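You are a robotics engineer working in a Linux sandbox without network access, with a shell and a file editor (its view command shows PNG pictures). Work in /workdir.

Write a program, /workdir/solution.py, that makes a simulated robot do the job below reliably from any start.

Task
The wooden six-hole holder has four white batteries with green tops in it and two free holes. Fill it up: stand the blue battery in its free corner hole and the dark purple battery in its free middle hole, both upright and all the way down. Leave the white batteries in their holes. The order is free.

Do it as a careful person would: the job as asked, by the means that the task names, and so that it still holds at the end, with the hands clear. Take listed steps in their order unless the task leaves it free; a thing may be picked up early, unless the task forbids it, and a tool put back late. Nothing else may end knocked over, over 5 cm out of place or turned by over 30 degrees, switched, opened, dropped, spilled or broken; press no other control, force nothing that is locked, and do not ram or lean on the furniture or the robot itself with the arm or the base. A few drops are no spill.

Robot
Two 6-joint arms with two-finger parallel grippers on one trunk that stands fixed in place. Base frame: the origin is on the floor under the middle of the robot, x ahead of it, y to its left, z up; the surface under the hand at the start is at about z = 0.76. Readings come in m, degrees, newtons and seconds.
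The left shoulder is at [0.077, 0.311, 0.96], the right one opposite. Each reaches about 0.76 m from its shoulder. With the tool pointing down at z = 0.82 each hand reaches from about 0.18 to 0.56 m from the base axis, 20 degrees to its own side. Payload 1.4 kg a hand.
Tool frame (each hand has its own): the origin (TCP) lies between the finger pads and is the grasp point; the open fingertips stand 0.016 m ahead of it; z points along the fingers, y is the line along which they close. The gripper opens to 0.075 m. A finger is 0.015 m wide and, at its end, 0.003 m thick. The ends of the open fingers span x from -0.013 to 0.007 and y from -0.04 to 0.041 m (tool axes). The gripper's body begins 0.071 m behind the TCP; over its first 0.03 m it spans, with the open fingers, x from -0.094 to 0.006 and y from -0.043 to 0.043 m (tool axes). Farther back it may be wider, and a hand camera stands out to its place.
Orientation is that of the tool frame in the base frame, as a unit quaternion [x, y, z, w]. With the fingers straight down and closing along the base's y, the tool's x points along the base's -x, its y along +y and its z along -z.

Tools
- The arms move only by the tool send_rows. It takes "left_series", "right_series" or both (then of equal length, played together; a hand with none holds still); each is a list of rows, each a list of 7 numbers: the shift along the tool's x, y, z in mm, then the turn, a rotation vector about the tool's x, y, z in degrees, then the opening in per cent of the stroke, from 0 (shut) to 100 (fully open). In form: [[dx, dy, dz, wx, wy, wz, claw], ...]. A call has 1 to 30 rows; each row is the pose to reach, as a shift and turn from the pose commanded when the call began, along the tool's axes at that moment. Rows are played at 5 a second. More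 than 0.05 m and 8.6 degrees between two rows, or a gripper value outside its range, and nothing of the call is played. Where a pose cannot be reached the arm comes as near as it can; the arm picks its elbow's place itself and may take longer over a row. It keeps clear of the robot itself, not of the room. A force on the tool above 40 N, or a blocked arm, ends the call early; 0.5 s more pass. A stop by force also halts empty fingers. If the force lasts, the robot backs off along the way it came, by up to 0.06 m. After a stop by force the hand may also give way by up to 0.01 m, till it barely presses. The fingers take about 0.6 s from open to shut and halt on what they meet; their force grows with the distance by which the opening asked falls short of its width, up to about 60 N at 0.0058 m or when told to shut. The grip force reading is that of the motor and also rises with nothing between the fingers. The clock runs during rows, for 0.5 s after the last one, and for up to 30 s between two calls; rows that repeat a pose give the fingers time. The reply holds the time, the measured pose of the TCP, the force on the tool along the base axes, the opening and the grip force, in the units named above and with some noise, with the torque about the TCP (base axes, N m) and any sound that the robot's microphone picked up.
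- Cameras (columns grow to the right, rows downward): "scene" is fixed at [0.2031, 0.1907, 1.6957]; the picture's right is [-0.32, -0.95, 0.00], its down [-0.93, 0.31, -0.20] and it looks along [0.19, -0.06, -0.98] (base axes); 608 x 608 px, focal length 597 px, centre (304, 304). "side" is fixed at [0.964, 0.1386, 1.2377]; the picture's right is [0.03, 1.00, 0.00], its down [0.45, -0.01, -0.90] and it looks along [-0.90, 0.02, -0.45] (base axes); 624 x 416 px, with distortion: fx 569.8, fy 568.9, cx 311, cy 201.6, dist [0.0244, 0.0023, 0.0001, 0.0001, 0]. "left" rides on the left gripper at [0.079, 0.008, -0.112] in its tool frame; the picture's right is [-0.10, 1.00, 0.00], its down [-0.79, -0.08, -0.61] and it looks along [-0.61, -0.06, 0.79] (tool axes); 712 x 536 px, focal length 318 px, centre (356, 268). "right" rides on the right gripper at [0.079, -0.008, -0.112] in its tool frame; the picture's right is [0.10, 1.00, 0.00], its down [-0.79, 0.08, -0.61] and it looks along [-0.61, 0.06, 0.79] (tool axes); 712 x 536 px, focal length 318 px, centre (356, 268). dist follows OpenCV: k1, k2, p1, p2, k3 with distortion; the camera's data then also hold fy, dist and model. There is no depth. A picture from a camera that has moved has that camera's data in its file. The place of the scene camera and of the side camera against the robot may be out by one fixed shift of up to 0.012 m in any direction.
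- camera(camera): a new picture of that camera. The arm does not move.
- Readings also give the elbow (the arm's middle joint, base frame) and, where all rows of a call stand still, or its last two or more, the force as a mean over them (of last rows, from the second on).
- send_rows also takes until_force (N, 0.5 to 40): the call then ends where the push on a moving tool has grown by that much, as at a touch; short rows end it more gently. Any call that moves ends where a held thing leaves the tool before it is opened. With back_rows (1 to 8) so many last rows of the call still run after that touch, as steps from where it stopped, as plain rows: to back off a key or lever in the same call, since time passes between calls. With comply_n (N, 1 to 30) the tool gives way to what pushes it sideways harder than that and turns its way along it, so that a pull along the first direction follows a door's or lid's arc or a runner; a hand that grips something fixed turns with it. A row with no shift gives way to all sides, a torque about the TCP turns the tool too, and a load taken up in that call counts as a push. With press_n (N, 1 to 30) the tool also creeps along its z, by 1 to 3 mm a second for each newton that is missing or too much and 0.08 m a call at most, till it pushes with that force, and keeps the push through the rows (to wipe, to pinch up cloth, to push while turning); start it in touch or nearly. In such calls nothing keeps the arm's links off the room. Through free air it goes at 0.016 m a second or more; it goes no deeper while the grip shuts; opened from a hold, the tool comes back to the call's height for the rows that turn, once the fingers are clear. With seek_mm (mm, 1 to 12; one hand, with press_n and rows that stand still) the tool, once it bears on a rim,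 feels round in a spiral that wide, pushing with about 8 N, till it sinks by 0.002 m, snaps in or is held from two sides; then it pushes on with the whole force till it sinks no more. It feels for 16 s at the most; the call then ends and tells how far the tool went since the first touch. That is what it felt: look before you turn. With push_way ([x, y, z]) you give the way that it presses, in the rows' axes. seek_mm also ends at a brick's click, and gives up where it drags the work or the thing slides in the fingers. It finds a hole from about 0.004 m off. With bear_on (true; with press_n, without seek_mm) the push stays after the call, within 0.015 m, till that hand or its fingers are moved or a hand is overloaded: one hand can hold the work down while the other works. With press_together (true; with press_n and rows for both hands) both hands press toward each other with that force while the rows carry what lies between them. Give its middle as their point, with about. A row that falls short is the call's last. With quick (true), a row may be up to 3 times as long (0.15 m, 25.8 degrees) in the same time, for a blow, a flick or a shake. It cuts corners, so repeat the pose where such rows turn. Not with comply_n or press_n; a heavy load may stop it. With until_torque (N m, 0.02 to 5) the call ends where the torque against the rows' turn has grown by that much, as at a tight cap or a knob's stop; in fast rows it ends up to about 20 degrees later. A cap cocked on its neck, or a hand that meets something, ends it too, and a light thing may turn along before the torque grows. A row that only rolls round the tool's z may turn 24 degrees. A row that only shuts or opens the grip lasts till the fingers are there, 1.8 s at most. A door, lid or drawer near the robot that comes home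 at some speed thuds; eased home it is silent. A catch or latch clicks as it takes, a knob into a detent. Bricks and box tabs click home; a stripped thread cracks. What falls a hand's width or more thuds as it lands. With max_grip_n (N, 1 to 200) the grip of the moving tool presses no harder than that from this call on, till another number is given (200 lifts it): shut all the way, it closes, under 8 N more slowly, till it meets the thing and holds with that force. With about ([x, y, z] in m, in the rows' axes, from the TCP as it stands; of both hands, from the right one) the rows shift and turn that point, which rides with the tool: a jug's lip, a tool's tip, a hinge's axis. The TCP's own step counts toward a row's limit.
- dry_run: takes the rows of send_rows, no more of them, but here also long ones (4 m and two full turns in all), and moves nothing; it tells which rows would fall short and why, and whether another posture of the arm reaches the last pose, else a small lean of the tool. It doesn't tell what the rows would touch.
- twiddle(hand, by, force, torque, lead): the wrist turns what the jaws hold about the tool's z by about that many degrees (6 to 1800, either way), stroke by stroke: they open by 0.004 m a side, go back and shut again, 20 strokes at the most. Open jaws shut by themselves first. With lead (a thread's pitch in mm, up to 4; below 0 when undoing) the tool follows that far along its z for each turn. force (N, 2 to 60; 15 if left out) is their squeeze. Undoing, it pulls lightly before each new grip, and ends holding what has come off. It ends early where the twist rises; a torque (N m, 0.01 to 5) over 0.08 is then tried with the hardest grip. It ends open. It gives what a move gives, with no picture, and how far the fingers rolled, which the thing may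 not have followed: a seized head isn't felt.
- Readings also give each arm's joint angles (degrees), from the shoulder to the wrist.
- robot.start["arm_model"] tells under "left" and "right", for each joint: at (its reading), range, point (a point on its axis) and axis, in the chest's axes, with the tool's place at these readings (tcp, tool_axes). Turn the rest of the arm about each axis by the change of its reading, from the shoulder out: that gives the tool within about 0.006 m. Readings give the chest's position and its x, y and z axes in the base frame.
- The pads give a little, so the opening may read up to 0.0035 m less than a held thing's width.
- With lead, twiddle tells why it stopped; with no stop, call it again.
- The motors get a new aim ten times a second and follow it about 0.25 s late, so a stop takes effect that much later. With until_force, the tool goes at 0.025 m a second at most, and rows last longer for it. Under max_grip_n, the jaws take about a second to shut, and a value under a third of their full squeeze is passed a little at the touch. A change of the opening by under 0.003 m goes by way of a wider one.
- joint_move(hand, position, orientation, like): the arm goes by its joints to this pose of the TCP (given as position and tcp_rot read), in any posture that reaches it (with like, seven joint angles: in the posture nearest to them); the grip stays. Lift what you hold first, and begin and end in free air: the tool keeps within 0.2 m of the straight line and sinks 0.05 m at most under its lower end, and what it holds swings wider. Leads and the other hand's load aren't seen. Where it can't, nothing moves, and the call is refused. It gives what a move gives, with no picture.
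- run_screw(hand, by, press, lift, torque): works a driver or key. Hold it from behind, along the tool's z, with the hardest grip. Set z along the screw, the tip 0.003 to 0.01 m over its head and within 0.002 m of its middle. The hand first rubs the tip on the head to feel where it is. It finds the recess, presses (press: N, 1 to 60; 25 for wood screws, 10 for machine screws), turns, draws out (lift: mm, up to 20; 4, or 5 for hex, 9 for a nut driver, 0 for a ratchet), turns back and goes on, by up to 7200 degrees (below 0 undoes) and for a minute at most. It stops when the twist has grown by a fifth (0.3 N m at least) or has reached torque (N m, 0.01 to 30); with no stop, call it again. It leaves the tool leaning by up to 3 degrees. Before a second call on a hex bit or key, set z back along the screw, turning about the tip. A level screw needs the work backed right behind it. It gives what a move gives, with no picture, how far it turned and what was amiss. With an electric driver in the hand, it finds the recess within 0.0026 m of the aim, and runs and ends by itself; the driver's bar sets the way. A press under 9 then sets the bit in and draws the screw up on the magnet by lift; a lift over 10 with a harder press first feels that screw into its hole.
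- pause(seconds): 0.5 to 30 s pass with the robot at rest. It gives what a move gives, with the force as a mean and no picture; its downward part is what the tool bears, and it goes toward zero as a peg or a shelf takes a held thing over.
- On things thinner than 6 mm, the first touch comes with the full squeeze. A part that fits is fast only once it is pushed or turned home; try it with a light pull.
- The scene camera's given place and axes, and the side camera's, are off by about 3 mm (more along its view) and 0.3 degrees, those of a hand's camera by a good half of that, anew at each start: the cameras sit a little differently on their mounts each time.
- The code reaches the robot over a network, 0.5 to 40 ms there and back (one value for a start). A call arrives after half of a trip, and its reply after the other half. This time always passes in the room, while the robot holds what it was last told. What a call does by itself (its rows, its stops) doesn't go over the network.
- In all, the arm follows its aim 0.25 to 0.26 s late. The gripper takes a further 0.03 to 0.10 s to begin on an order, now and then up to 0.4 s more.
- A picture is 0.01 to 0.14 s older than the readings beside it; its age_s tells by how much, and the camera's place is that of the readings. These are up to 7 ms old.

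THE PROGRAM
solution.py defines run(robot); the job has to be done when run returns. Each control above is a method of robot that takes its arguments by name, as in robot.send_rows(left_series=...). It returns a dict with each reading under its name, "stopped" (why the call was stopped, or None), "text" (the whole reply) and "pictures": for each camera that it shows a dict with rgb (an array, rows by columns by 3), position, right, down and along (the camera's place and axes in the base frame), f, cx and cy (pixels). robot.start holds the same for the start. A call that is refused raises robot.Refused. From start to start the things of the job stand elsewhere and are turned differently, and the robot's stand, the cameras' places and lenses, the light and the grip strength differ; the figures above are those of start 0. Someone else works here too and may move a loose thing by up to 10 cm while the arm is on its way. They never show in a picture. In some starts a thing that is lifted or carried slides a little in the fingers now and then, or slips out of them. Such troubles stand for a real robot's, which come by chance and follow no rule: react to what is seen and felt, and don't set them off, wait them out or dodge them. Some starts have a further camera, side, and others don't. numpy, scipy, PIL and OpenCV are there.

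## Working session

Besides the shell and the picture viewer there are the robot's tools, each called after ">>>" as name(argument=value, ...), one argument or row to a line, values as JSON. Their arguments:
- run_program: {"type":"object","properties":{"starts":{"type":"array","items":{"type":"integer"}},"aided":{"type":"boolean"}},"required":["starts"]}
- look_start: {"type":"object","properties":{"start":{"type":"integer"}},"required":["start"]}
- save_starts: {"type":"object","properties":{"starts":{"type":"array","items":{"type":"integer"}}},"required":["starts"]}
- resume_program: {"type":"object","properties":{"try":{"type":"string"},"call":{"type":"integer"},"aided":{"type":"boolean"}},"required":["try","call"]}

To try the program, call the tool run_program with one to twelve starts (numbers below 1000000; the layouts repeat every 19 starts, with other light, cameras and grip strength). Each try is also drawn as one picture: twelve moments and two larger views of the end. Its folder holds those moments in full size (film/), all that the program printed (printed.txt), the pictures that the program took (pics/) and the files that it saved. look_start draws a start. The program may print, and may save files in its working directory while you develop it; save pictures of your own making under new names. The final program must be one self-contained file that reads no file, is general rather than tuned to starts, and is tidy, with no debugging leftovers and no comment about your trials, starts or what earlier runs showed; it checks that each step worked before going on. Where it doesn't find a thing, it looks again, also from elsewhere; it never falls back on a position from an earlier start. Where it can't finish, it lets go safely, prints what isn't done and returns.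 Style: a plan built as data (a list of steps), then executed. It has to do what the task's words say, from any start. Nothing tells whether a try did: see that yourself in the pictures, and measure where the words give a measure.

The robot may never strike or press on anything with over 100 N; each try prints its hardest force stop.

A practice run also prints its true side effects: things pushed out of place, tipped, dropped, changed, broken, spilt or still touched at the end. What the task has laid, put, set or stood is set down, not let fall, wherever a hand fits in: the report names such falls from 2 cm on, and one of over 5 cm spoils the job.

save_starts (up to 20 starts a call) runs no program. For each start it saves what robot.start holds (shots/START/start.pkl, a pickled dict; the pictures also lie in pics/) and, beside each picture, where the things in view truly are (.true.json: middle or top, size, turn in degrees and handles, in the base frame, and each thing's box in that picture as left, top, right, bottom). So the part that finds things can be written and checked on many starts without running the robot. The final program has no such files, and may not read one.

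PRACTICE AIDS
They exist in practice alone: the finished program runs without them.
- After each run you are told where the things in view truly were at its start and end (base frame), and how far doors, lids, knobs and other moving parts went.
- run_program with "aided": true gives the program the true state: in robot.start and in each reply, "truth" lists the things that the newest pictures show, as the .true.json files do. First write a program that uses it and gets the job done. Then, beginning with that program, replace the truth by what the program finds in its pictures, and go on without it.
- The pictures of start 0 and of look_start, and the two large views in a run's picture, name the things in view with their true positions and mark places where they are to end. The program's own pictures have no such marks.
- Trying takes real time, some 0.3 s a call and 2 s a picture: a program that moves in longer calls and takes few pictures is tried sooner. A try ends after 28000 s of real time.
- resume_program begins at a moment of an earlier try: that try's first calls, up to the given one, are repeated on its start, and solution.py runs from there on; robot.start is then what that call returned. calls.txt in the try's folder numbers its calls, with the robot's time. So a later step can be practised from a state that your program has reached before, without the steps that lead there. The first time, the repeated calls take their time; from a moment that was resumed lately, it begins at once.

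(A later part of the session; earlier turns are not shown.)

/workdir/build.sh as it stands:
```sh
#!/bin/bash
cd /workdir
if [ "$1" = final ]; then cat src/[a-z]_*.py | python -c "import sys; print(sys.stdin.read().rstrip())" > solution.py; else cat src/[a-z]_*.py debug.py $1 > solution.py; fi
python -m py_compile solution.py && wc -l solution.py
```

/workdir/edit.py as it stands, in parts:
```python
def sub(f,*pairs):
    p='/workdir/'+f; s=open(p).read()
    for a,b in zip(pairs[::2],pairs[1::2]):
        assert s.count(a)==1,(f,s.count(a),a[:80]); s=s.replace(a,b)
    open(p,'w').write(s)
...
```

```bash
cd /workdir; cat src/e_cell.py
```

```text
# ---------------------------------------------------------------- looking

# From where the left hand looks the table over, till all is found; the right one mirrors it.
# Each has the offset from the workplace of what it looks at, azimuth, elevation and distance.
VIEWPOINTS = [((0.0, 0.06), 135, 46, 0.38), ((0.03, 0.10), 160, 66, 0.33), ((0.08, 0.05), 100, 50, 0.36),
              ((-0.06, 0.18), 170, 72, 0.34), ((0.12, 0.26), 180, 55, 0.38)]
HEADROOM = 0.12  # a hand that travels empty keeps this far over the table


def overhead(points):
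    return TABLE + HEADROOM


class Cell:
    """The two arms, and what they have seen of the table."""

    def __init__(self, robot):
        self.robot = robot
        self.arms = [Arm(robot, "left"), Arm(robot, "right")]
        self.scenery = None
        self.loose = {}
        self.overviews = []
        self.setbacks = 0
        self.random = np.random.default_rng(0)

    def scatter(self):
        """A small extra cost, by which the choices come to differ after repeated setbacks."""
        return self.random.uniform(0, np.clip(self.setbacks - 1, 0, 2))

    def other(self, arm):
        return self.arms[arm is self.arms[0]]

    def holding(self):
        return next((arm for arm in self.arms if arm.held is not None), None)

    def ground(self, points, spread, without=None):
        """The height of the known things under each point, each widened by spread."""
        flat = abs(to_local(self.scenery.holder, points)[:, :2])
        height = np.full(len(points), TABLE)
        height[(flat - PLATE).max(1) < spread] += HEIGHT - DEPTH
        height[(flat - BOX).max(1) < spread] = TABLE + HEIGHT
        for battery in self.scenery.batteries() + [b for b in self.loose.values() if b.colour != without]:
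            spine = along(battery, np.linspace(0, LENGTH, 8))
            over = norm(level(points - spine[:, None])).min(0) < RADIUS + spread
            height[over] = np.maximum(height[over], spine[:, 2].max() + max(RADIUS * np.sin(tilt(battery)), 2 * MM))
        return height

    def seen_as(self, surface, points):
        """How clearly any overview shows this kind of surface on the table under each point."""
        pixels = [(view, view.project(under(points))) for view in self.overviews if view.locked]
        return np.max([sample(view.maps[surface], uv) * view.shows(uv) for view, uv in pixels]
                      + [np.zeros(points.shape[:-1])], 0)

    def cluttered(self, points):
        """Which points may hang over some bulky thing that has no part in the job."""
        return (self.seen_as("clutter", points) > 0.5) & (norm(level(points - self.scenery.holder.p)) > 0.13)

    def over_things(self, points):
        """How low these points of a hand may hang while it carries a battery."""
        return np.where(self.cluttered(points), overhead(points), self.ground(points, 15 * MM) + 20 * MM)

    def look(self, arm):
        """A new view from a hand, locked on the holder if it shows that."""
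        picture = self.robot.camera(camera=arm.hand)["pictures"][arm.hand]
        arm.calibrate(picture)
        view = View(picture, arm.camera_for(arm.pose))
        for each in self.arms:
            cover_gripper(view, each.pose, each.width, 2)
        found = self.scenery and self.lock(view, arm.doubt())
        if not found and view.pose.p[2] > TABLE + HEADROOM:
            found = self.search_holder(arm, view)
        if found:
            _, view.pose, covariance = found
            view.locked = True
            arm.learn(view.pose, covariance)
            miss = view.project(self.scenery.holder.p, arm.camera_for(arm.pose)) - view.project(self.scenery.holder.p)
            if norm(miss) * view.pixel_size(self.scenery.holder.p) > 1.5 * MM:
                arm.sightings.clear()  # they are from before the holder was nudged
                arm.learn(view.pose, covariance)
        return view

    def lock(self, view, doubt):
        """Lock on the holder near its known place; a view that grazes its top will not do."""
        holder = self.scenery.holder
        if unit(view.pose.p - holder.p)[2] < np.sin(14 * DEG):
            return None
        batteries = self.scenery.batteries() + list(self.loose.values())
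        batteries += [arm.battery() for arm in self.arms if arm.held is not None]
        return lock_on(view, [(holder, batteries)], min(70, 4 + int(doubt / view.pixel_size(holder.p))))

    def search_holder(self, arm, view):
        """Lock on the holder wherever it is in the view; if that is a new place, go by that from now on."""
        found = find_holder(view)
        if found is None:
            return None
        holder, whites = found
        if self.scenery is None:
            self.scenery = Scenery(holder, whites)
        shift = self.scenery.holder.p - holder.p
        if norm(shift) > arm.doubt() + 5 * MM or self.scenery.holder.R[:, 0] @ holder.R[:, 0] < np.cos(8 * DEG):
            self.scenery.holder, self.overviews = holder, []
            for each in self.arms:
                each.sightings.clear()
            raise Setback("the holder is not where it was")
        view.pose = Pose(view.pose.p + shift, view.pose.R)
        return self.lock(view, 15 * MM)

    def survey(self):
        """Find the holder and, unless a hand holds one, the batteries, from as many viewpoints as it takes."""
        earlier, self.overviews = self.overviews, []
        for count, viewpoint in enumerate(VIEWPOINTS):
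            self.withdraw(viewpoint)
            self.overviews += [self.look(arm) for arm in self.arms]
            if any(view.locked for view in self.overviews):
                if self.holding():
                    self.overviews = earlier[:4] + self.overviews
                    return
                if self.locate() and count >= self.setbacks // 3:
                    return
        if not any(view.locked for view in self.overviews):
            raise Setback("the holder is not to be seen")

    def withdraw(self, viewpoint):
        """Take the empty hands up to a viewpoint, the lower one first, as far as they get."""
        offset, azimuth, elevation, distance = viewpoint
        for arm in sorted(self.arms, key=lambda each: each.pose.p[2]):
            if arm.held is None:
                target = WORKPLACE + (offset[0], arm.side * offset[1], 0)
                pose = arm.looking_at(target, azimuth * DEG, elevation * DEG, distance)
                if self.holding():
                    busy = cKDTree(self.holding().bulk(self.holding().pose))
                    while busy.query(to_world(pose, gripper_points(STROKE)))[0].min() < 0.08:
                        pose = Pose(pose.p + (0, 0.02 * arm.side, 0), pose.R)
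                with contextlib.suppress(Setback):
                    arm.follow(arm.route(pose, overhead))
                if arm.opening < STROKE and arm.pose.p[2] > TABLE + HEADROOM:
                    arm.set_opening(STROKE)

    def locate(self):
        """Note where the overviews show the batteries, in their holes or loose; tells if that is sure."""
        scenery, locked = self.scenery, [view for view in self.overviews if view.locked]
        scenery.filled = {hole: colour for hole, colour in scenery.filled.items() if colour not in JOB}
        for colour, name in JOB.items():
            battery = seated(scenery.holder, scenery.holes[name], colour)
            down, proud = (sum(likeness(view, shifted(battery, lift * UP), scenery) for view in locked)
                           for lift in (0, 6 * MM))
            if down > max(proud, 0.12 * len(locked)):
                scenery.filled[scenery.holes[name]] = colour

        def merit(choice):
            places = [middle(battery) for _, _, battery in choice if battery]
            clash = any(norm(a - b) < 1.5 * RADIUS for a, b in itertools.combinations(places, 2))
            return 0 if clash else sum(score for score, _, _ in choice)

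        choice = max(itertools.product(*map(self.candidates, self.still_to_do())), key=merit)
        self.loose = {battery.colour: battery for _, _, battery in choice if battery}
        return all(sure for _, sure, _ in choice)

    def still_to_do(self):
        return [colour for colour in JOB if not self.scenery or colour not in self.scenery.filled.values()]

    def candidates(self, colour):
        """Where a loose battery may be, or None: each with a score and whether two views agree on it."""
        locked = [view for view in self.overviews if view.locked]

        def rated(battery, views):
            scores = sorted([0] + [evidence(view, battery, self.scenery) for view in views])
            return sum(scores), scores[-2] > 0.15, battery

        found = [(0.25, False, None)]
        for view in self.overviews:
            for battery in find_on_table(view, colour, self.scenery):
                battery = self.refit(locked, battery, resting(battery, MM)) or battery
                found.append(rated(battery, {view, *locked}))
        if self.setbacks or not max(found, key=lambda option: option[0])[1]:
            for battery in find_anywhere(locked, colour, self.scenery):
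                score, sure, _ = rated(battery, locked)
                found.append((0.85 * score * sure, sure, battery))
        return found

    def refit(self, views, battery, beliefs, reach=12):
        """The battery's pose fitted anew, or None if the views do not show it about there."""
        battery, share = fit_battery(views, battery, beliefs, self.scenery, reach)
        shown = share > 0.2 and any(likeness(view, battery, self.scenery) > 0.15 for view in views)
        return battery if shown else None

    def sight_loose(self, arm, colour):
        """Measure a loose battery anew, and the hand against it."""
        own, other = self.look(arm), self.look(self.other(arm))
        before = self.loose[colour]
        locked = [view for view in (own, other) if view.locked]
        battery = self.refit(locked, before, resting(before, MM))
        if not own.locked:
            known = battery or before
            guess = seek(own, known, arm.doubt(), self.scenery)
            guess = shifted(guess, own.on_level(own.project(middle(guess)), middle(known)[2]) - middle(guess))
            seen = self.refit([own], guess, near(guess, 3 * MM, 4 * DEG))
            battery = seen and known
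            if seen:
                carry = lever(own.pose.p - middle(seen)) * np.repeat([MM, 10 * DEG], 3)
                arm.learn(Pose(own.pose.p + middle(known) - middle(seen), own.pose.R), carry @ carry.T)
        if battery is None:
            raise Setback(f"the {colour} battery is not where it was")
        self.loose[colour] = battery
        return battery

    def sight_held(self, arm):
        """Measure where the held battery is, with both cameras; it may have slid or swung in the fingers."""
        own, other = self.look(arm), self.look(self.other(arm))
        views = [view for view in (own, other) if view.locked] or [own]
        tool = arm.tool_for(own.pose)
        best_score, best = 0.0, None
        for swing in np.array([0, -15, 15, -30, 30, -50, 50]) * DEG:
            guess = arm.battery(Pose(tool.p, tool.R @ turn([0, swing, 0])))
            held = self.refit([own], guess, in_fingers(guess, tool), 18) or guess
            battery = self.refit(views, held, near(held, 6 * MM, 5 * DEG), 18)
            if battery:
                held = battery if own in views else held
                score = likeness(own, held, self.scenery) + likeness(views[-1], battery, self.scenery)
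                if score > best_score:
                    best_score, best = score + 0.15 * (swing == 0), (held, battery)
            if best_score > 1.1:
                break
        if best is None:
            raise Setback(f"the {arm.held.colour} battery is not to be seen in the fingers")
        arm.hold(best[0], tool)
        return best[1]

    def post_watcher(self, worker, route, battery):
        """Send the other hand to where it is off the worker's route and sees the holder and the battery's place."""
        arm, scenery, at_work = self.other(worker), self.scenery, route[-1]
        busy = cKDTree(np.vstack([worker.bulk(pose) for pose in route]))
        spot = middle(battery)
        workers_sight = unit(spot - worker.camera_for(at_work).p)

        def cost(pose):
            hand = to_world(pose, gripper_points(STROKE))
            if hand[:, 2].min() < TABLE + HEADROOM or busy.query(hand)[0].min() < 0.035:
                return np.inf
            view = copy.copy(arm.blank_view)
            view.pose, view.free = arm.camera_for(pose), view.free.copy()
            cover_gripper(view, at_work, 2 * RADIUS, 4)
            holder_seen = len(seen_edges(view, view.pose, scenery.holder, scenery.batteries())[0])
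            battery_seen = len(seen_outline(view, battery, scenery)[0])
            return (1.5 * view.pixel_size(spot) / MM + 3 * ramp(holder_seen, 190, 80) + 3 * ramp(battery_seen, 90, 20)
                    + 1.5 * (unit(spot - view.pose.p) @ workers_sight) ** 2 + norm(pose.p - present.p))

        present = arm.pose
        poses = [arm.looking_at((spot + scenery.holder.p) / 2, *place) for place in itertools.product(
            np.arange(60, 200, 20) * DEG, (38 * DEG, 50 * DEG), (0.25, 0.29, 0.34, 0.42), np.array([-40, 0, 40, 80]) * DEG)]
        options = sorted(((cost(pose) + self.scatter(), pose) for pose in poses), key=lambda option: option[0])
        best_cost, best = np.inf, None
        for view_cost, pose in options:
            if view_cost < best_cost:
                gap = busy.query(arm.bulk(pose))[0].min()
                total = view_cost + 0.3 * arm.strain(pose) + 6 * ramp(gap, 0.08 + 0.02 * min(self.setbacks, 3), 0.02)
                if total < best_cost and gap > 0.02:
                    best_cost, best = total, pose
        if best is None:
            raise Setback(f"the {arm.hand} hand has nowhere to watch from")
        arm.opening = STROKE
        arm.follow(arm.route(best, overhead))

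    def approach(self, arm, goal, battery, later=()):
        """Bring a hand to a pose by a battery's place; the other one watches, clear of the later poses too."""
        route = arm.route(goal, overhead if arm.held is None else self.over_things)
        self.post_watcher(arm, [*route[::2], goal, *later, raised(goal, -HOVER / 2)], battery)
        arm.follow(route)
```

```bash
cd /workdir; cat src/f_job.py
```

```text
# ---------------------------------------------------------------- choosing poses

def cheapest(options):
    return min(options, key=lambda option: option[0], default=(np.inf, None))


def crowding(cell, pose, opening, colour):
    """A cost that grows as the gripper comes near to anything but the battery it is after."""
    points, size = to_world(pose, gripper_points(opening)), norm(gripper_points(opening))
    for room, cost in ((1, 0.0), (0.6, 0.3), (0.35, 0.8), (0.15, 2.0)):
        if (points[:, 2] + MM - 0.05 * size > cell.ground(points, room * (3 * MM + 0.2 * size), colour)).all():
            low = points[:, 2] < TABLE + 0.09
            return cost + min(0.3 * (low & cell.cluttered(points)).sum(), 4)
    return np.inf


def best_pose(cell, arm, poses, opening, colour):
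    """The cost and the pose that suits an arm best."""
    def cost(pose):
        crowded = crowding(cell, pose, opening, colour)
        return crowded if crowded == np.inf else crowded + arm.strain(pose) + arm.strain(raised(pose, HOVER))
    return cheapest((cost(pose) + cell.scatter(), pose) for pose in poses)


def placings(tool, battery, centre, axis):
    """Tool poses that give a battery, held as it is, a centre and an axis turned any way about the vertical."""
    pose = carried(tool, battery, Battery(battery.colour, centre - LENGTH / 2 * axis, axis))
    return [Pose(centre + turn(yaw * UP) @ (pose.p - centre), turn(yaw * UP) @ pose.R) for yaw in YAWS]


def bare_spots(cell, battery):
    """Spots of bare table with room around them, on the battery's way to the holder; best first."""
    steps = np.arange(-0.18, 0.181, 0.015)
    here, holder = under(middle(battery)), under(cell.scenery.holder.p)
    spots = here + np.array(list(itertools.product(steps, steps, [0])))
    disk = np.array([radius * heading(yaw) for radius in np.array([5, 9, 13, 19, 27]) * MM for yaw in YAWS[::2]])
    costs = (10 * (1 - cell.seen_as("wood", spots[:, None] + disk)).mean(1)
             + 10 * (cell.ground(spots, 0.04, battery.colour) > TABLE)
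             + 4 * norm(spots - here) + 8 * np.maximum(norm(spots - holder), 0.11))
    chosen = []
    for spot in spots[np.argsort(costs)]:
        if len(chosen) < 4 and all(norm(spot - other) > 0.035 for other in chosen):
            chosen.append(spot)
    return chosen


def astride(battery, distance, yaw, lean):
    """A tool pose with the fingertips just over what a lying battery rests on; yaw counts from its axis."""
    R = tool_axes(bearing(battery.axis) + yaw * DEG, lean * DEG)
    tips = (np.array(finger_slice(FINGER[0, 0], 0, 1)) @ R[2]).min()
    return Pose(along(battery, distance) + (MM - RADIUS - tips) / R[2, 2] * R[:, 2], R)


def top_holds(battery):
    """Ways to hold a battery by its plus end: for each its cost and the tool poses that give it."""
    if stands(battery):
        R = turn_onto(UP, battery.axis)
        return [(-2 * lean, [Pose(along(battery, LENGTH), R @ tool_axes(yaw, lean)) for yaw in YAWS])
                for lean in (0, -15 * DEG, -30 * DEG)]
    return [((skew / 10) ** 2, [astride(battery, 35 * MM, 180 + skew, 31)]) for skew in range(-20, 21, 5)]


def middle_holds(battery):
    """Ways to hold a lying battery around its middle, or from end to end."""
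    return [(abs(lean) / 40 + yaw % 180 / 60, [astride(battery, LENGTH / 2, yaw, lean)])
            for yaw in (0, 90, 180, 270) for lean in (-35, -18, 0, 18) if not stands(battery)]


def gripped(tool, battery):
    """The battery once the fingers have drawn it into their middle and turned it square."""
    closing, distance = tool.R[:, 1], (tool.p - battery.foot) @ battery.axis
    point, skew = along(battery, distance), battery.axis @ closing
    axis = battery.axis if abs(skew) > 0.7 else unit(battery.axis - skew * closing)
    return Battery(battery.colour, point - (point - tool.p) @ closing * closing - distance * axis, axis)


def pose_in_hole(cell, arm, tool, battery):
    """The cost and the tool's pose with the battery, held as it is, down in its hole."""
    if -tool.R[:, 2] @ battery.axis < np.cos(40 * DEG):
        return np.inf, None
    centre = cell.scenery.mouth(JOB[battery.colour]) + (LENGTH / 2 - DEPTH) * UP
    return best_pose(cell, arm, placings(tool, battery, centre, UP), AJAR, battery.colour)


def pose_on_table(cell, arm, battery, poses_at):
    """The cost and the best of the poses at any bare spot that leave the hand's camera a free view."""
    options = []
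    for rank, spot in enumerate(bare_spots(cell, battery)):
        poses = [pose for pose in poses_at(spot)
                 if not cell.scenery.hides(spot + 20 * MM * (UP + BALL), arm.camera_for(pose).p).any()]
        cost, pose = best_pose(cell, arm, poses, STROKE / 2, battery.colour)
        options.append((cost + 0.3 * rank, pose))
        if cost < 1:
            break
    return cheapest(options)


def pose_standing(cell, arm, tool, battery):
    """The cost and the tool's pose with the battery, held as it is, standing on the table."""
    return pose_on_table(cell, arm, battery, lambda spot: placings(tool, battery, spot + LENGTH / 2 * UP, UP))


def pose_lying(cell, arm, tool, battery):
    """The cost and the tool's pose with the battery, held as it is, lying where a hand can stand it up."""
    def handy(pose):
        laid = Battery(battery.colour, to_world(pose, to_local(tool, battery.foot)), pose.R @ tool.R.T @ battery.axis)
        _, (grip,) = cheapest(top_holds(laid))
        return any(best_pose(cell, each, [grip], STROKE / 2, battery.colour)[0] < 3 for each in cell.arms)

    return pose_on_table(cell, arm, battery, lambda spot: filter(handy, placings(
        tool, battery, spot + RADIUS * UP, unit(level(battery.axis)))))


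def choose_grip(cell, battery, stage):
    """The cost, arm, pose and opening to take a battery with, so that a stage can be done."""
    options = []
    for arm, (cost, poses) in itertools.product(cell.arms, stage.holds(battery)):
        extra = round(abs(poses[0].R[:, 1] @ battery.axis) * (LENGTH - 2 * RADIUS), 3)
        grips = [(*best_pose(cell, arm, poses, opening + extra, battery.colour), opening + extra)
                 for opening in (STROKE / 2, AJAR)]
        grip_cost, grip, opening = grips[int(grips[1][0] + 0.5 < grips[0][0])]
        options.append((cost + grip_cost + cell.scatter(), arm, grip, opening))
    best = (np.inf, None, None, None)
    for cost, arm, grip, opening in sorted(options, key=lambda option: option[0]):
        if cost < best[0]:
            cost += stage.destination(cell, arm, grip, gripped(grip, battery))[0]
            best = cheapest([best, (cost, arm, grip, opening)])
    return best


# ---------------------------------------------------------------- the steps

# The way into a hole, as places of the battery's foot: mm beyond the hole as seen from the arm, mm above
# its mouth, and degrees by which the battery leans toward the arm. The low edge of the leaning battery
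# dips in and is drawn against the rim, which centres it; then it is straightened on its way down.
WAITING = (0, 22, 0)
POISED = [(3, 14, 20), (3, 7, 20), (2.5, 4, 20)]
HOOKING = [(2, -1.5, 20), (-7, -2.5, 20)]
STRAIGHTENING = [(-3.5, -6, 14), (-2.5, -9, 7), (-0.5, -11, 0)]
HOME = (0, -30, 0)


def pick_up(cell, colour, stage):
    planned = cell.loose[colour]
    _, arm, grip, opening = choose_grip(cell, planned, stage)
    if arm is None:
        raise Setback(f"no hand can take the {colour} battery")
    cell.approach(arm, raised(grip, HOVER), planned)
    for height in (HOVER / 2, 4 * MM, 0):
        goal = raised(carried(grip, planned, cell.sight_loose(arm, colour)), height)
        arm.opening = opening
        above = raised(goal, arm.pose.p[2] - goal.p[2])
        arm.settle(above, above.p, 2.5 * MM)
        arm.follow([goal], 8 * MM, until_force=GUARD)
    arm.settle(goal, goal.p, 1.2 * MM, 2)
    arm.hold(gripped(arm.pose, cell.loose.pop(colour)), arm.pose)
    arm.set_opening(0)


def let_go(arm, opening):
    """Ease off the push on the battery, open the fingers and take them up clear of it."""
    pose = arm.pose
    arm.play([arm.read])
    arm.held = None
    arm.set_opening(min(opening, STROKE))
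    arm.follow([raised(pose, HOVER)], 6 * MM)


def destination(cell, stage):
    arm = cell.holding()
    cost, pose = stage.destination(cell, arm, arm.pose, arm.battery())
    if cost == np.inf:
        raise Setback(f"the {arm.held.colour} battery cannot be put down as it is held")
    return arm, pose


def set_on_table(cell, colour, stage):
    arm, pose = destination(cell, stage)
    goal = arm.battery(pose)
    cell.approach(arm, raised(pose, HOVER / 2), goal)
    for height in (14 * MM, 5 * MM):
        battery = cell.sight_held(arm)
        arm.follow([raised(carried(arm.pose, battery, goal), height)], 5 * MM, until_force=GUARD)
    battery = cell.sight_held(arm)
    for _ in range(3):
        # The table bears the battery once it fails to follow an aim below the table's top.
        offset = middle(battery) - middle(goal)
        aim = min(offset[2], 0) - 4 * MM
        arm.push([carried(arm.pose, battery, shifted(goal, level(offset) + aim * UP))], 2 * MM, until_force=GUARD)
        battery = cell.sight_held(arm)
        offset = middle(battery) - middle(goal)
        if aim + 2.5 * MM < offset[2] < 4 * MM and battery.axis @ goal.axis > np.cos(5 * DEG):
            cell.loose[colour] = shifted(goal, level(offset))
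            let_go(arm, arm.width + 25 * MM)
            return
    raise Setback(f"the {colour} battery has not come to rest on the table")


def insert(cell, colour, stage):
    arm, pose = destination(cell, stage)
    mouth = cell.scenery.mouth(JOB[colour])
    outward = unit(level(mouth - arm.chain.points[0]))

    def place(beyond, above, lean, tool=None):
        foot = mouth + (beyond * outward + above * UP) * MM
        axis = np.cos(lean * DEG) * UP - np.sin(lean * DEG) * outward
        return carried(tool or arm.pose, arm.battery(tool), Battery(colour, foot, axis)), foot

    def depth():
        """How far the foot is down in the hole, by a new look."""
        if not cell.look(arm).locked:
            raise Setback("the holder is out of sight")
        offset = arm.battery().foot - mouth
        return -offset[2] if norm(level(offset)) < HOLE_RADIUS else -np.inf

    waiting = place(*WAITING, pose)[0]
    cell.approach(arm, waiting, arm.battery(waiting), [place(*HOOKING[-1], pose)[0]])
    for _ in range(4):
        cell.sight_held(arm)
        arm.follow([place(*step)[0] for step in POISED[:-1]], 8 * MM)
        depth()
        arm.settle(*place(*POISED[-1]), MM)
        arm.push([arm.sparing(*place(*step), 8 * DEG) for step in HOOKING], 2 * MM)
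        if depth() > -1.5 * MM:
            arm.push([place(*step)[0] for step in STRAIGHTENING], 2 * MM)
            if depth() > 3.5 * MM:
                arm.push([place(*HOME)[0]], 4 * MM)
                if depth() > DEPTH / 2:
                    let_go(arm, AJAR)
                    return
        arm.follow([raised(arm.pose, mouth[2] + 10 * MM - arm.battery().foot[2]), place(*WAITING)[0]], 5 * MM)
    raise Setback(f"the {colour} battery has not gone into its hole")


def height_over_things(cell, battery):
    spine = along(battery, np.linspace(0, LENGTH, 8))
    return (spine[:, 2] - RADIUS * np.sin(tilt(battery)) - cell.ground(spine, RADIUS)).min()


def lift_clear(cell):
    """Take a held battery slowly up from whatever it may touch."""
    arm = cell.holding()
    if arm:
        arm.follow([raised(arm.pose, max(0, 20 * MM - height_over_things(cell, arm.battery())))], 5 * MM)


def put_aside(cell):
    """Lower a held battery to the table by feel, and let go of it."""
    arm = cell.holding()
    with contextlib.suppress(Setback):
        cost, pose = cheapest(choose(cell, arm, arm.pose, arm.battery()) for choose in (pose_standing, pose_lying))
        if cost < np.inf:
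            arm.follow(arm.route(raised(pose, 15 * MM), cell.over_things))
    with contextlib.suppress(Setback):
        arm.push([raised(arm.pose, -height_over_things(cell, arm.battery()) - 5 * MM)], 3 * MM, until_force=GUARD)
    let_go(arm, arm.width + 10 * MM)


# ---------------------------------------------------------------- the plan

# A battery goes through as many of these as it needs: laid handy, stood up, put in.
Stage = namedtuple("Stage", "holds destination put")
STAGES = [Stage(middle_holds, pose_lying, set_on_table),
          Stage(top_holds, pose_standing, set_on_table),
          Stage(top_holds, pose_in_hole, insert)]
ROUNDS = 20


def make_plan(cell, colour):
    """The steps that take a battery from where it is into its hole, as (action, stage)."""
    arm = cell.holding()
    for first, stage in reversed(list(enumerate(STAGES))):
        if arm:
            cost = stage.destination(cell, arm, arm.pose, arm.battery())[0]
        else:
            cost = choose_grip(cell, cell.loose[colour], stage)[0]
        if cost < np.inf:
            plan = [(action, each) for each in STAGES[first:] for action in (pick_up, each.put)]
            return plan[1:] if arm else plan
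    raise Setback(f"there is no way to go on with the {colour} battery")


def next_battery(cell, attempts):
    """The held battery, else a standing one before a lying one, unless it has given much trouble."""
    if cell.holding():
        return cell.holding().held.colour
    return min(cell.loose, key=lambda colour: (attempts[colour] // 5, tilt(cell.loose[colour])), default=None)


def run(robot):
    cell, attempts = Cell(robot), Counter()
    for _ in range(ROUNDS):
        try:
            lift_clear(cell)
            if cell.holding() and cell.setbacks % 4 == 0:
                put_aside(cell)
            cell.survey()
            if not cell.still_to_do():
                break
            colour = next_battery(cell, attempts)
            attempts[colour] += 1
            if colour is None and attempts[colour] > 2:
                break
            if colour is None:
                raise Setback(f"the {cell.still_to_do()[0]} battery is not to be seen")
            for action, stage in make_plan(cell, colour):
                action(cell, colour, stage)
            cell.setbacks = 0
        except (Setback, robot.Refused) as setback:
            print(f"Setback: {setback}.")
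            cell.setbacks += 1
    else:
        with contextlib.suppress(Setback, robot.Refused):
            if cell.holding():
                put_aside(cell)
            cell.survey()
    for colour, hole in JOB.items():
        state = "Not done: the {} battery is not" if colour in cell.still_to_do() else "Done: the {} battery is"
        print(state.format(colour), f"down in the {hole} hole.")
```

```bash
cd /workdir; cat debug.py; cat ds.py; cat edit.py; sed -n 22,48p src/d_arm.py; ls runs
```

```text
# ================= debug layer (never part of the final file)
import pickle, time, traceback
np.set_printoptions(suppress=True, linewidth=200, precision=1)
_OUT=open('dbg.txt','w'); _LOG=[]; _S={'n':0,'truth':{}, 'cell':None,'t':0}
def dbg(*a): print(f"[{_S['n']} {_S['t']:.0f}s]",*a,file=_OUT); _OUT.flush()
class _Spy:
    def __init__(s,r): s._r=r; s.start=r.start; s.Refused=r.Refused; s._tr(r.start)
    def _tr(s,rep):
        for t in rep.get('truth') or []:
            if t['name']=='zinc carbon battery': _S['truth']['blue']=t
            if t['name']=='alkaline battery': _S['truth']['purple']=t
            if t['name']=='wooden battery holder': _S['truth']['H']=t
    def __getattr__(s,n):
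        def f(**k):
            rep=getattr(s._r,n)(**k); _S['n']+=1; s._tr(rep); _S['t']=rep.get('time_s',_S['t'])
            if n=='send_rows':
                h='left' if 'left_series' in k else 'right'; rows=k[h+'_series']
                dbg('   mv',h[0],len(rows),np.array(rows[-1]),{a:b for a,b in k.items() if 'series' not in a},'->',np.array(rep[h+'_position'])/MM,'F',np.array(rep[h+'_contact_force']),'w %.1f'%(rep[h+'_width']/MM),rep['stopped'] or '')
                x=[l for l in rep['text'].split('\n') if not l.startswith(('left_','right_','chest','time','truth')) and 'joints allow' not in l and 'mean' not in l]
                if x: dbg('NOTE',x)
            if n=='camera': _S['pic']=rep['pictures'][k['camera']]; _S['k']=_S.get('k',-1)+1
            return rep
        return f
def _true(colour):
    T=_S['truth']; c=_S['cell']
    if colour not in T or 'H' not in T or c.scenery is None: return None
    H=Pose(np.array(T['H']['centre'])+15*MM*UP,turn((T['H']['yaw']-90)*DEG*UP))
    return to_world(c.scenery.holder,to_local(H,np.array(T[colour]['centre']))),T[colour].get('tilt')
def _bat(b):
    if b is None: return 'None'
    t=_true(b.colour)
    return f"{b.colour} foot {b.foot/MM} axis {b.axis/DEG}"+(f" ERR {(along(b,25*MM)-t[0])/MM} truetilt {t[1]}" if t else '')
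def _ori(p): return f"{p.p/MM} yaw {bearing(p.R[:,0])/DEG%360:.0f} lean {np.arcsin(p.R[2,0])/DEG:.0f}"
def _wrap(owner,name,after=None,before=None):
    old=owner[name] if isinstance(owner,dict) else getattr(owner,name)
    def new(*a,**k):
        if before: before(*a,**k)
        t=time.process_time(); r=old(*a,**k); _S['cpu']=time.process_time()-t
        if after: after(r,*a,**k)
        return r
    new.__name__=name
    if isinstance(owner,dict): owner[name]=new
    else: setattr(owner,name,new)
def _b_look(c,arm): _S['cell']=c; _S['prior']=arm.pose
def _a_look(v,c,arm):
    e=arm.error_at(arm.angles)
    dbg('  look',arm.hand[0],'LOCK' if v.locked else 'free','jump',(arm.pose.p-_S['prior'].p)/MM,turn_vector(arm.pose.R@_S['prior'].R.T)/DEG,'err',e[:3]/MM,e[3:]/DEG,('foot-mouth %s'%((arm.battery().foot-c.scenery.mouth(JOB[arm.held.colour]))/MM)) if arm.held is not None else '')
    pic={k:v_ for k,v_ in _S['pic'].items() if k!='rgb'}
    _LOG.append(dict(n=_S['n'],k=_S['k'],q=arm.angles,read=tuple(arm.read),F=arm.force,truth=dict(_S['truth']),hand=arm.hand,pic=pic,pose=tuple(v.pose),prior=tuple(arm.camera_for(_S['prior'])),locked=v.locked,free=np.packbits(v.free),tools=[(tuple(a.pose),a.width) for a in c.arms],
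        holder=c.scenery and tuple(c.scenery.holder),filled=c.scenery and dict(c.scenery.filled),guess=[tuple(b) for b in list(c.loose.values())+[a.battery() for a in c.arms if a.held is not None]],fit=None))
def _a_sight(b,c,arm,*a,**k):
    dbg(' sight',_bat(b), ('held %s %s'%(arm.held.foot/MM,arm.held.axis/DEG)) if arm.held is not None else '')
    for l in _LOG[-2:]: l['fit']=b and tuple(b)
_wrap(Cell,'look',_a_look,_b_look); _wrap(Cell,'sight_loose',_a_sight); _wrap(Cell,'sight_held',_a_sight)
_wrap(Cell,'survey',lambda r,c,*a:dbg('SURVEY',c.scenery and (c.scenery.holder.p/MM,round(bearing(c.scenery.holder.R[:,0])/DEG,1),{int(k):v for k,v in c.scenery.filled.items() if v!='white'}),[_bat(b) for b in c.loose.values()]))
_wrap(Cell,'post_watcher',lambda r,c,w,route,b:dbg(' watcher',_ori(c.other(w).pose),'cam-spot',(c.other(w).camera_for(c.other(w).pose).p-middle(b))/MM,'goal',_ori(route[-1]),'cpu %.1f'%_S['cpu']))
_wrap(globals(),'choose_grip',lambda r,*a:r[1] and dbg(' grip %.1f'%r[0],r[1].hand,_ori(r[2]),r[3],'cpu %.1f'%_S['cpu']))
for _n in ('pick_up','set_on_table','insert','put_aside'):
    if _n in globals(): _wrap(globals(),_n,None,lambda c,*a,_n=_n:dbg('STEP',_n if not a or a[1].destination is not pose_lying or _n=='pick_up' else 'lay_down',*a[:1]))
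STAGES=[s._replace(put=globals()[s.put.__name__]) for s in STAGES]
_wrap(Setback,'__init__',None,lambda s,*a:dbg('SETBACK',*a))
_run=run
def run(robot):
    pickle.dump({k:({h:p for h,p in v.items() if h in('left','right')} if k=='pictures' else v) for k,v in robot.start.items()},open('start.pkl','wb'))
    try: _run(_Spy(robot))
    except Exception: dbg(traceback.format_exc()); print(traceback.format_exc()[-600:])
    finally: dbg('END cpu',time.process_time()); pickle.dump(_LOG,open('log.pkl','wb'))
"""digest of runs: python ds.py 012 [pattern]"""
import sys,glob,re
pat=sys.argv[2] if len(sys.argv)>2 else 'SETBACK|Trace|Error|END|STEP'
for f in sorted(glob.glob(f'runs/{sys.argv[1]}*/dbg.txt'),key=lambda f:[int(x) for x in re.findall(r'\d+',f)]):
    out=[]
    for l in open(f):
        if re.search(pat,l):
            l=re.sub(r' +',' ',l.strip()); l=re.sub(r'^\[(\d+) \d+s\] STEP (\w)\w+ (\w)\w+',r'\1\2\3',l); out.append(l[:170])
    print(f.split('/')[1],(' ' if len(sys.argv)<3 else '\n  ').join(['']+out))
def sub(f,*pairs):
    p='/workdir/'+f; s=open(p).read()
    for a,b in zip(pairs[::2],pairs[1::2]):
        assert s.count(a)==1,(f,s.count(a),a[:80]); s=s.replace(a,b)
    open(p,'w').write(s)
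def block(f,start,end,new):
    """replace from start marker up to (not including) the end marker (None: end of file)"""
    p='/workdir/'+f; s=open(p).read()
    assert s.count(start)==1,(f,s.count(start),start); i=s.index(start); j=len(s) if end is None else s.index(end,i+1)
    open(p,'w').write(s[:i]+new+s[j:])
    return np.vstack([points, CAMERA, WRIST])


def cover_gripper(view, tool, opening, margin):
    """Mark the pixels of a view that a gripper covers, with a margin in pixels."""
    solids = [finger_slice(upper, opening, sign) + finger_slice(lower, opening, sign)
              for upper, lower in zip(FINGER[:-1, 0], FINGER[1:, 0]) for sign in (-1, 1)]
    solids += [list(itertools.product((-0.094, 0.006), (-0.045, 0.045), (-0.06, -0.13))), CAMERA, WRIST]
    for solid in solids:
        points = to_world(tool, np.array(solid))
        if to_local(view.pose, points)[:, 2].min() > 0.02:
            hull = cv2.convexHull(np.rint(view.project(points)).astype(np.int32))
            cv2.fillConvexPoly(view.free, hull, 0)
            cv2.polylines(view.free, [hull], True, 0, 2 * margin)


def mount_error(picture, mount, opening):
    """How far a hand camera sits off its given place, told by the fingertips; None if unclear."""
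    view = View(picture, mount)
    rows, values = [], []
    for sign in (-1, 1):
        tip = (FINGERTIP + (0, opening / 2, 0)) * (1, sign, 1)
        grid = view.project(tip) + np.dstack(np.meshgrid(np.arange(-16, 16, 0.25), np.arange(-14, 22, 0.25)))
        red = sample(view.linear[..., 0], grid)
        dark, lit = np.percentile(red, 4), np.percentile(red[:40], 20)
        _, labels = cv2.connectedComponents((red < (dark + lit) / 2).astype(np.uint8))
        finger = grid[(labels == labels[-1, red[-1].argmin()]) & (labels > 0)]
002_start0
003_start0
004_start1
004_start13
004_start4
005_start1
006_start1
006_start4
007_start1
008_start1
009_start1
009_start4
010_start1
010_start4
011_start1
012_start1
012_start2
012_start3
012_start6
013_start0
013_start10
013_start11
013_start12
013_start5
013_start7
013_start8
013_start9
014_start7
```

```bash
cd /workdir; python - <<'E'
from edit import *
sub('src/e_cell.py','if down > max(proud, 0.12 * len(locked)):','if down > max(proud, 0.06 + 0.025 * len(locked)):')
E
./build.sh; cp -r src bak/src_015
```

```text
1687 solution.py
```

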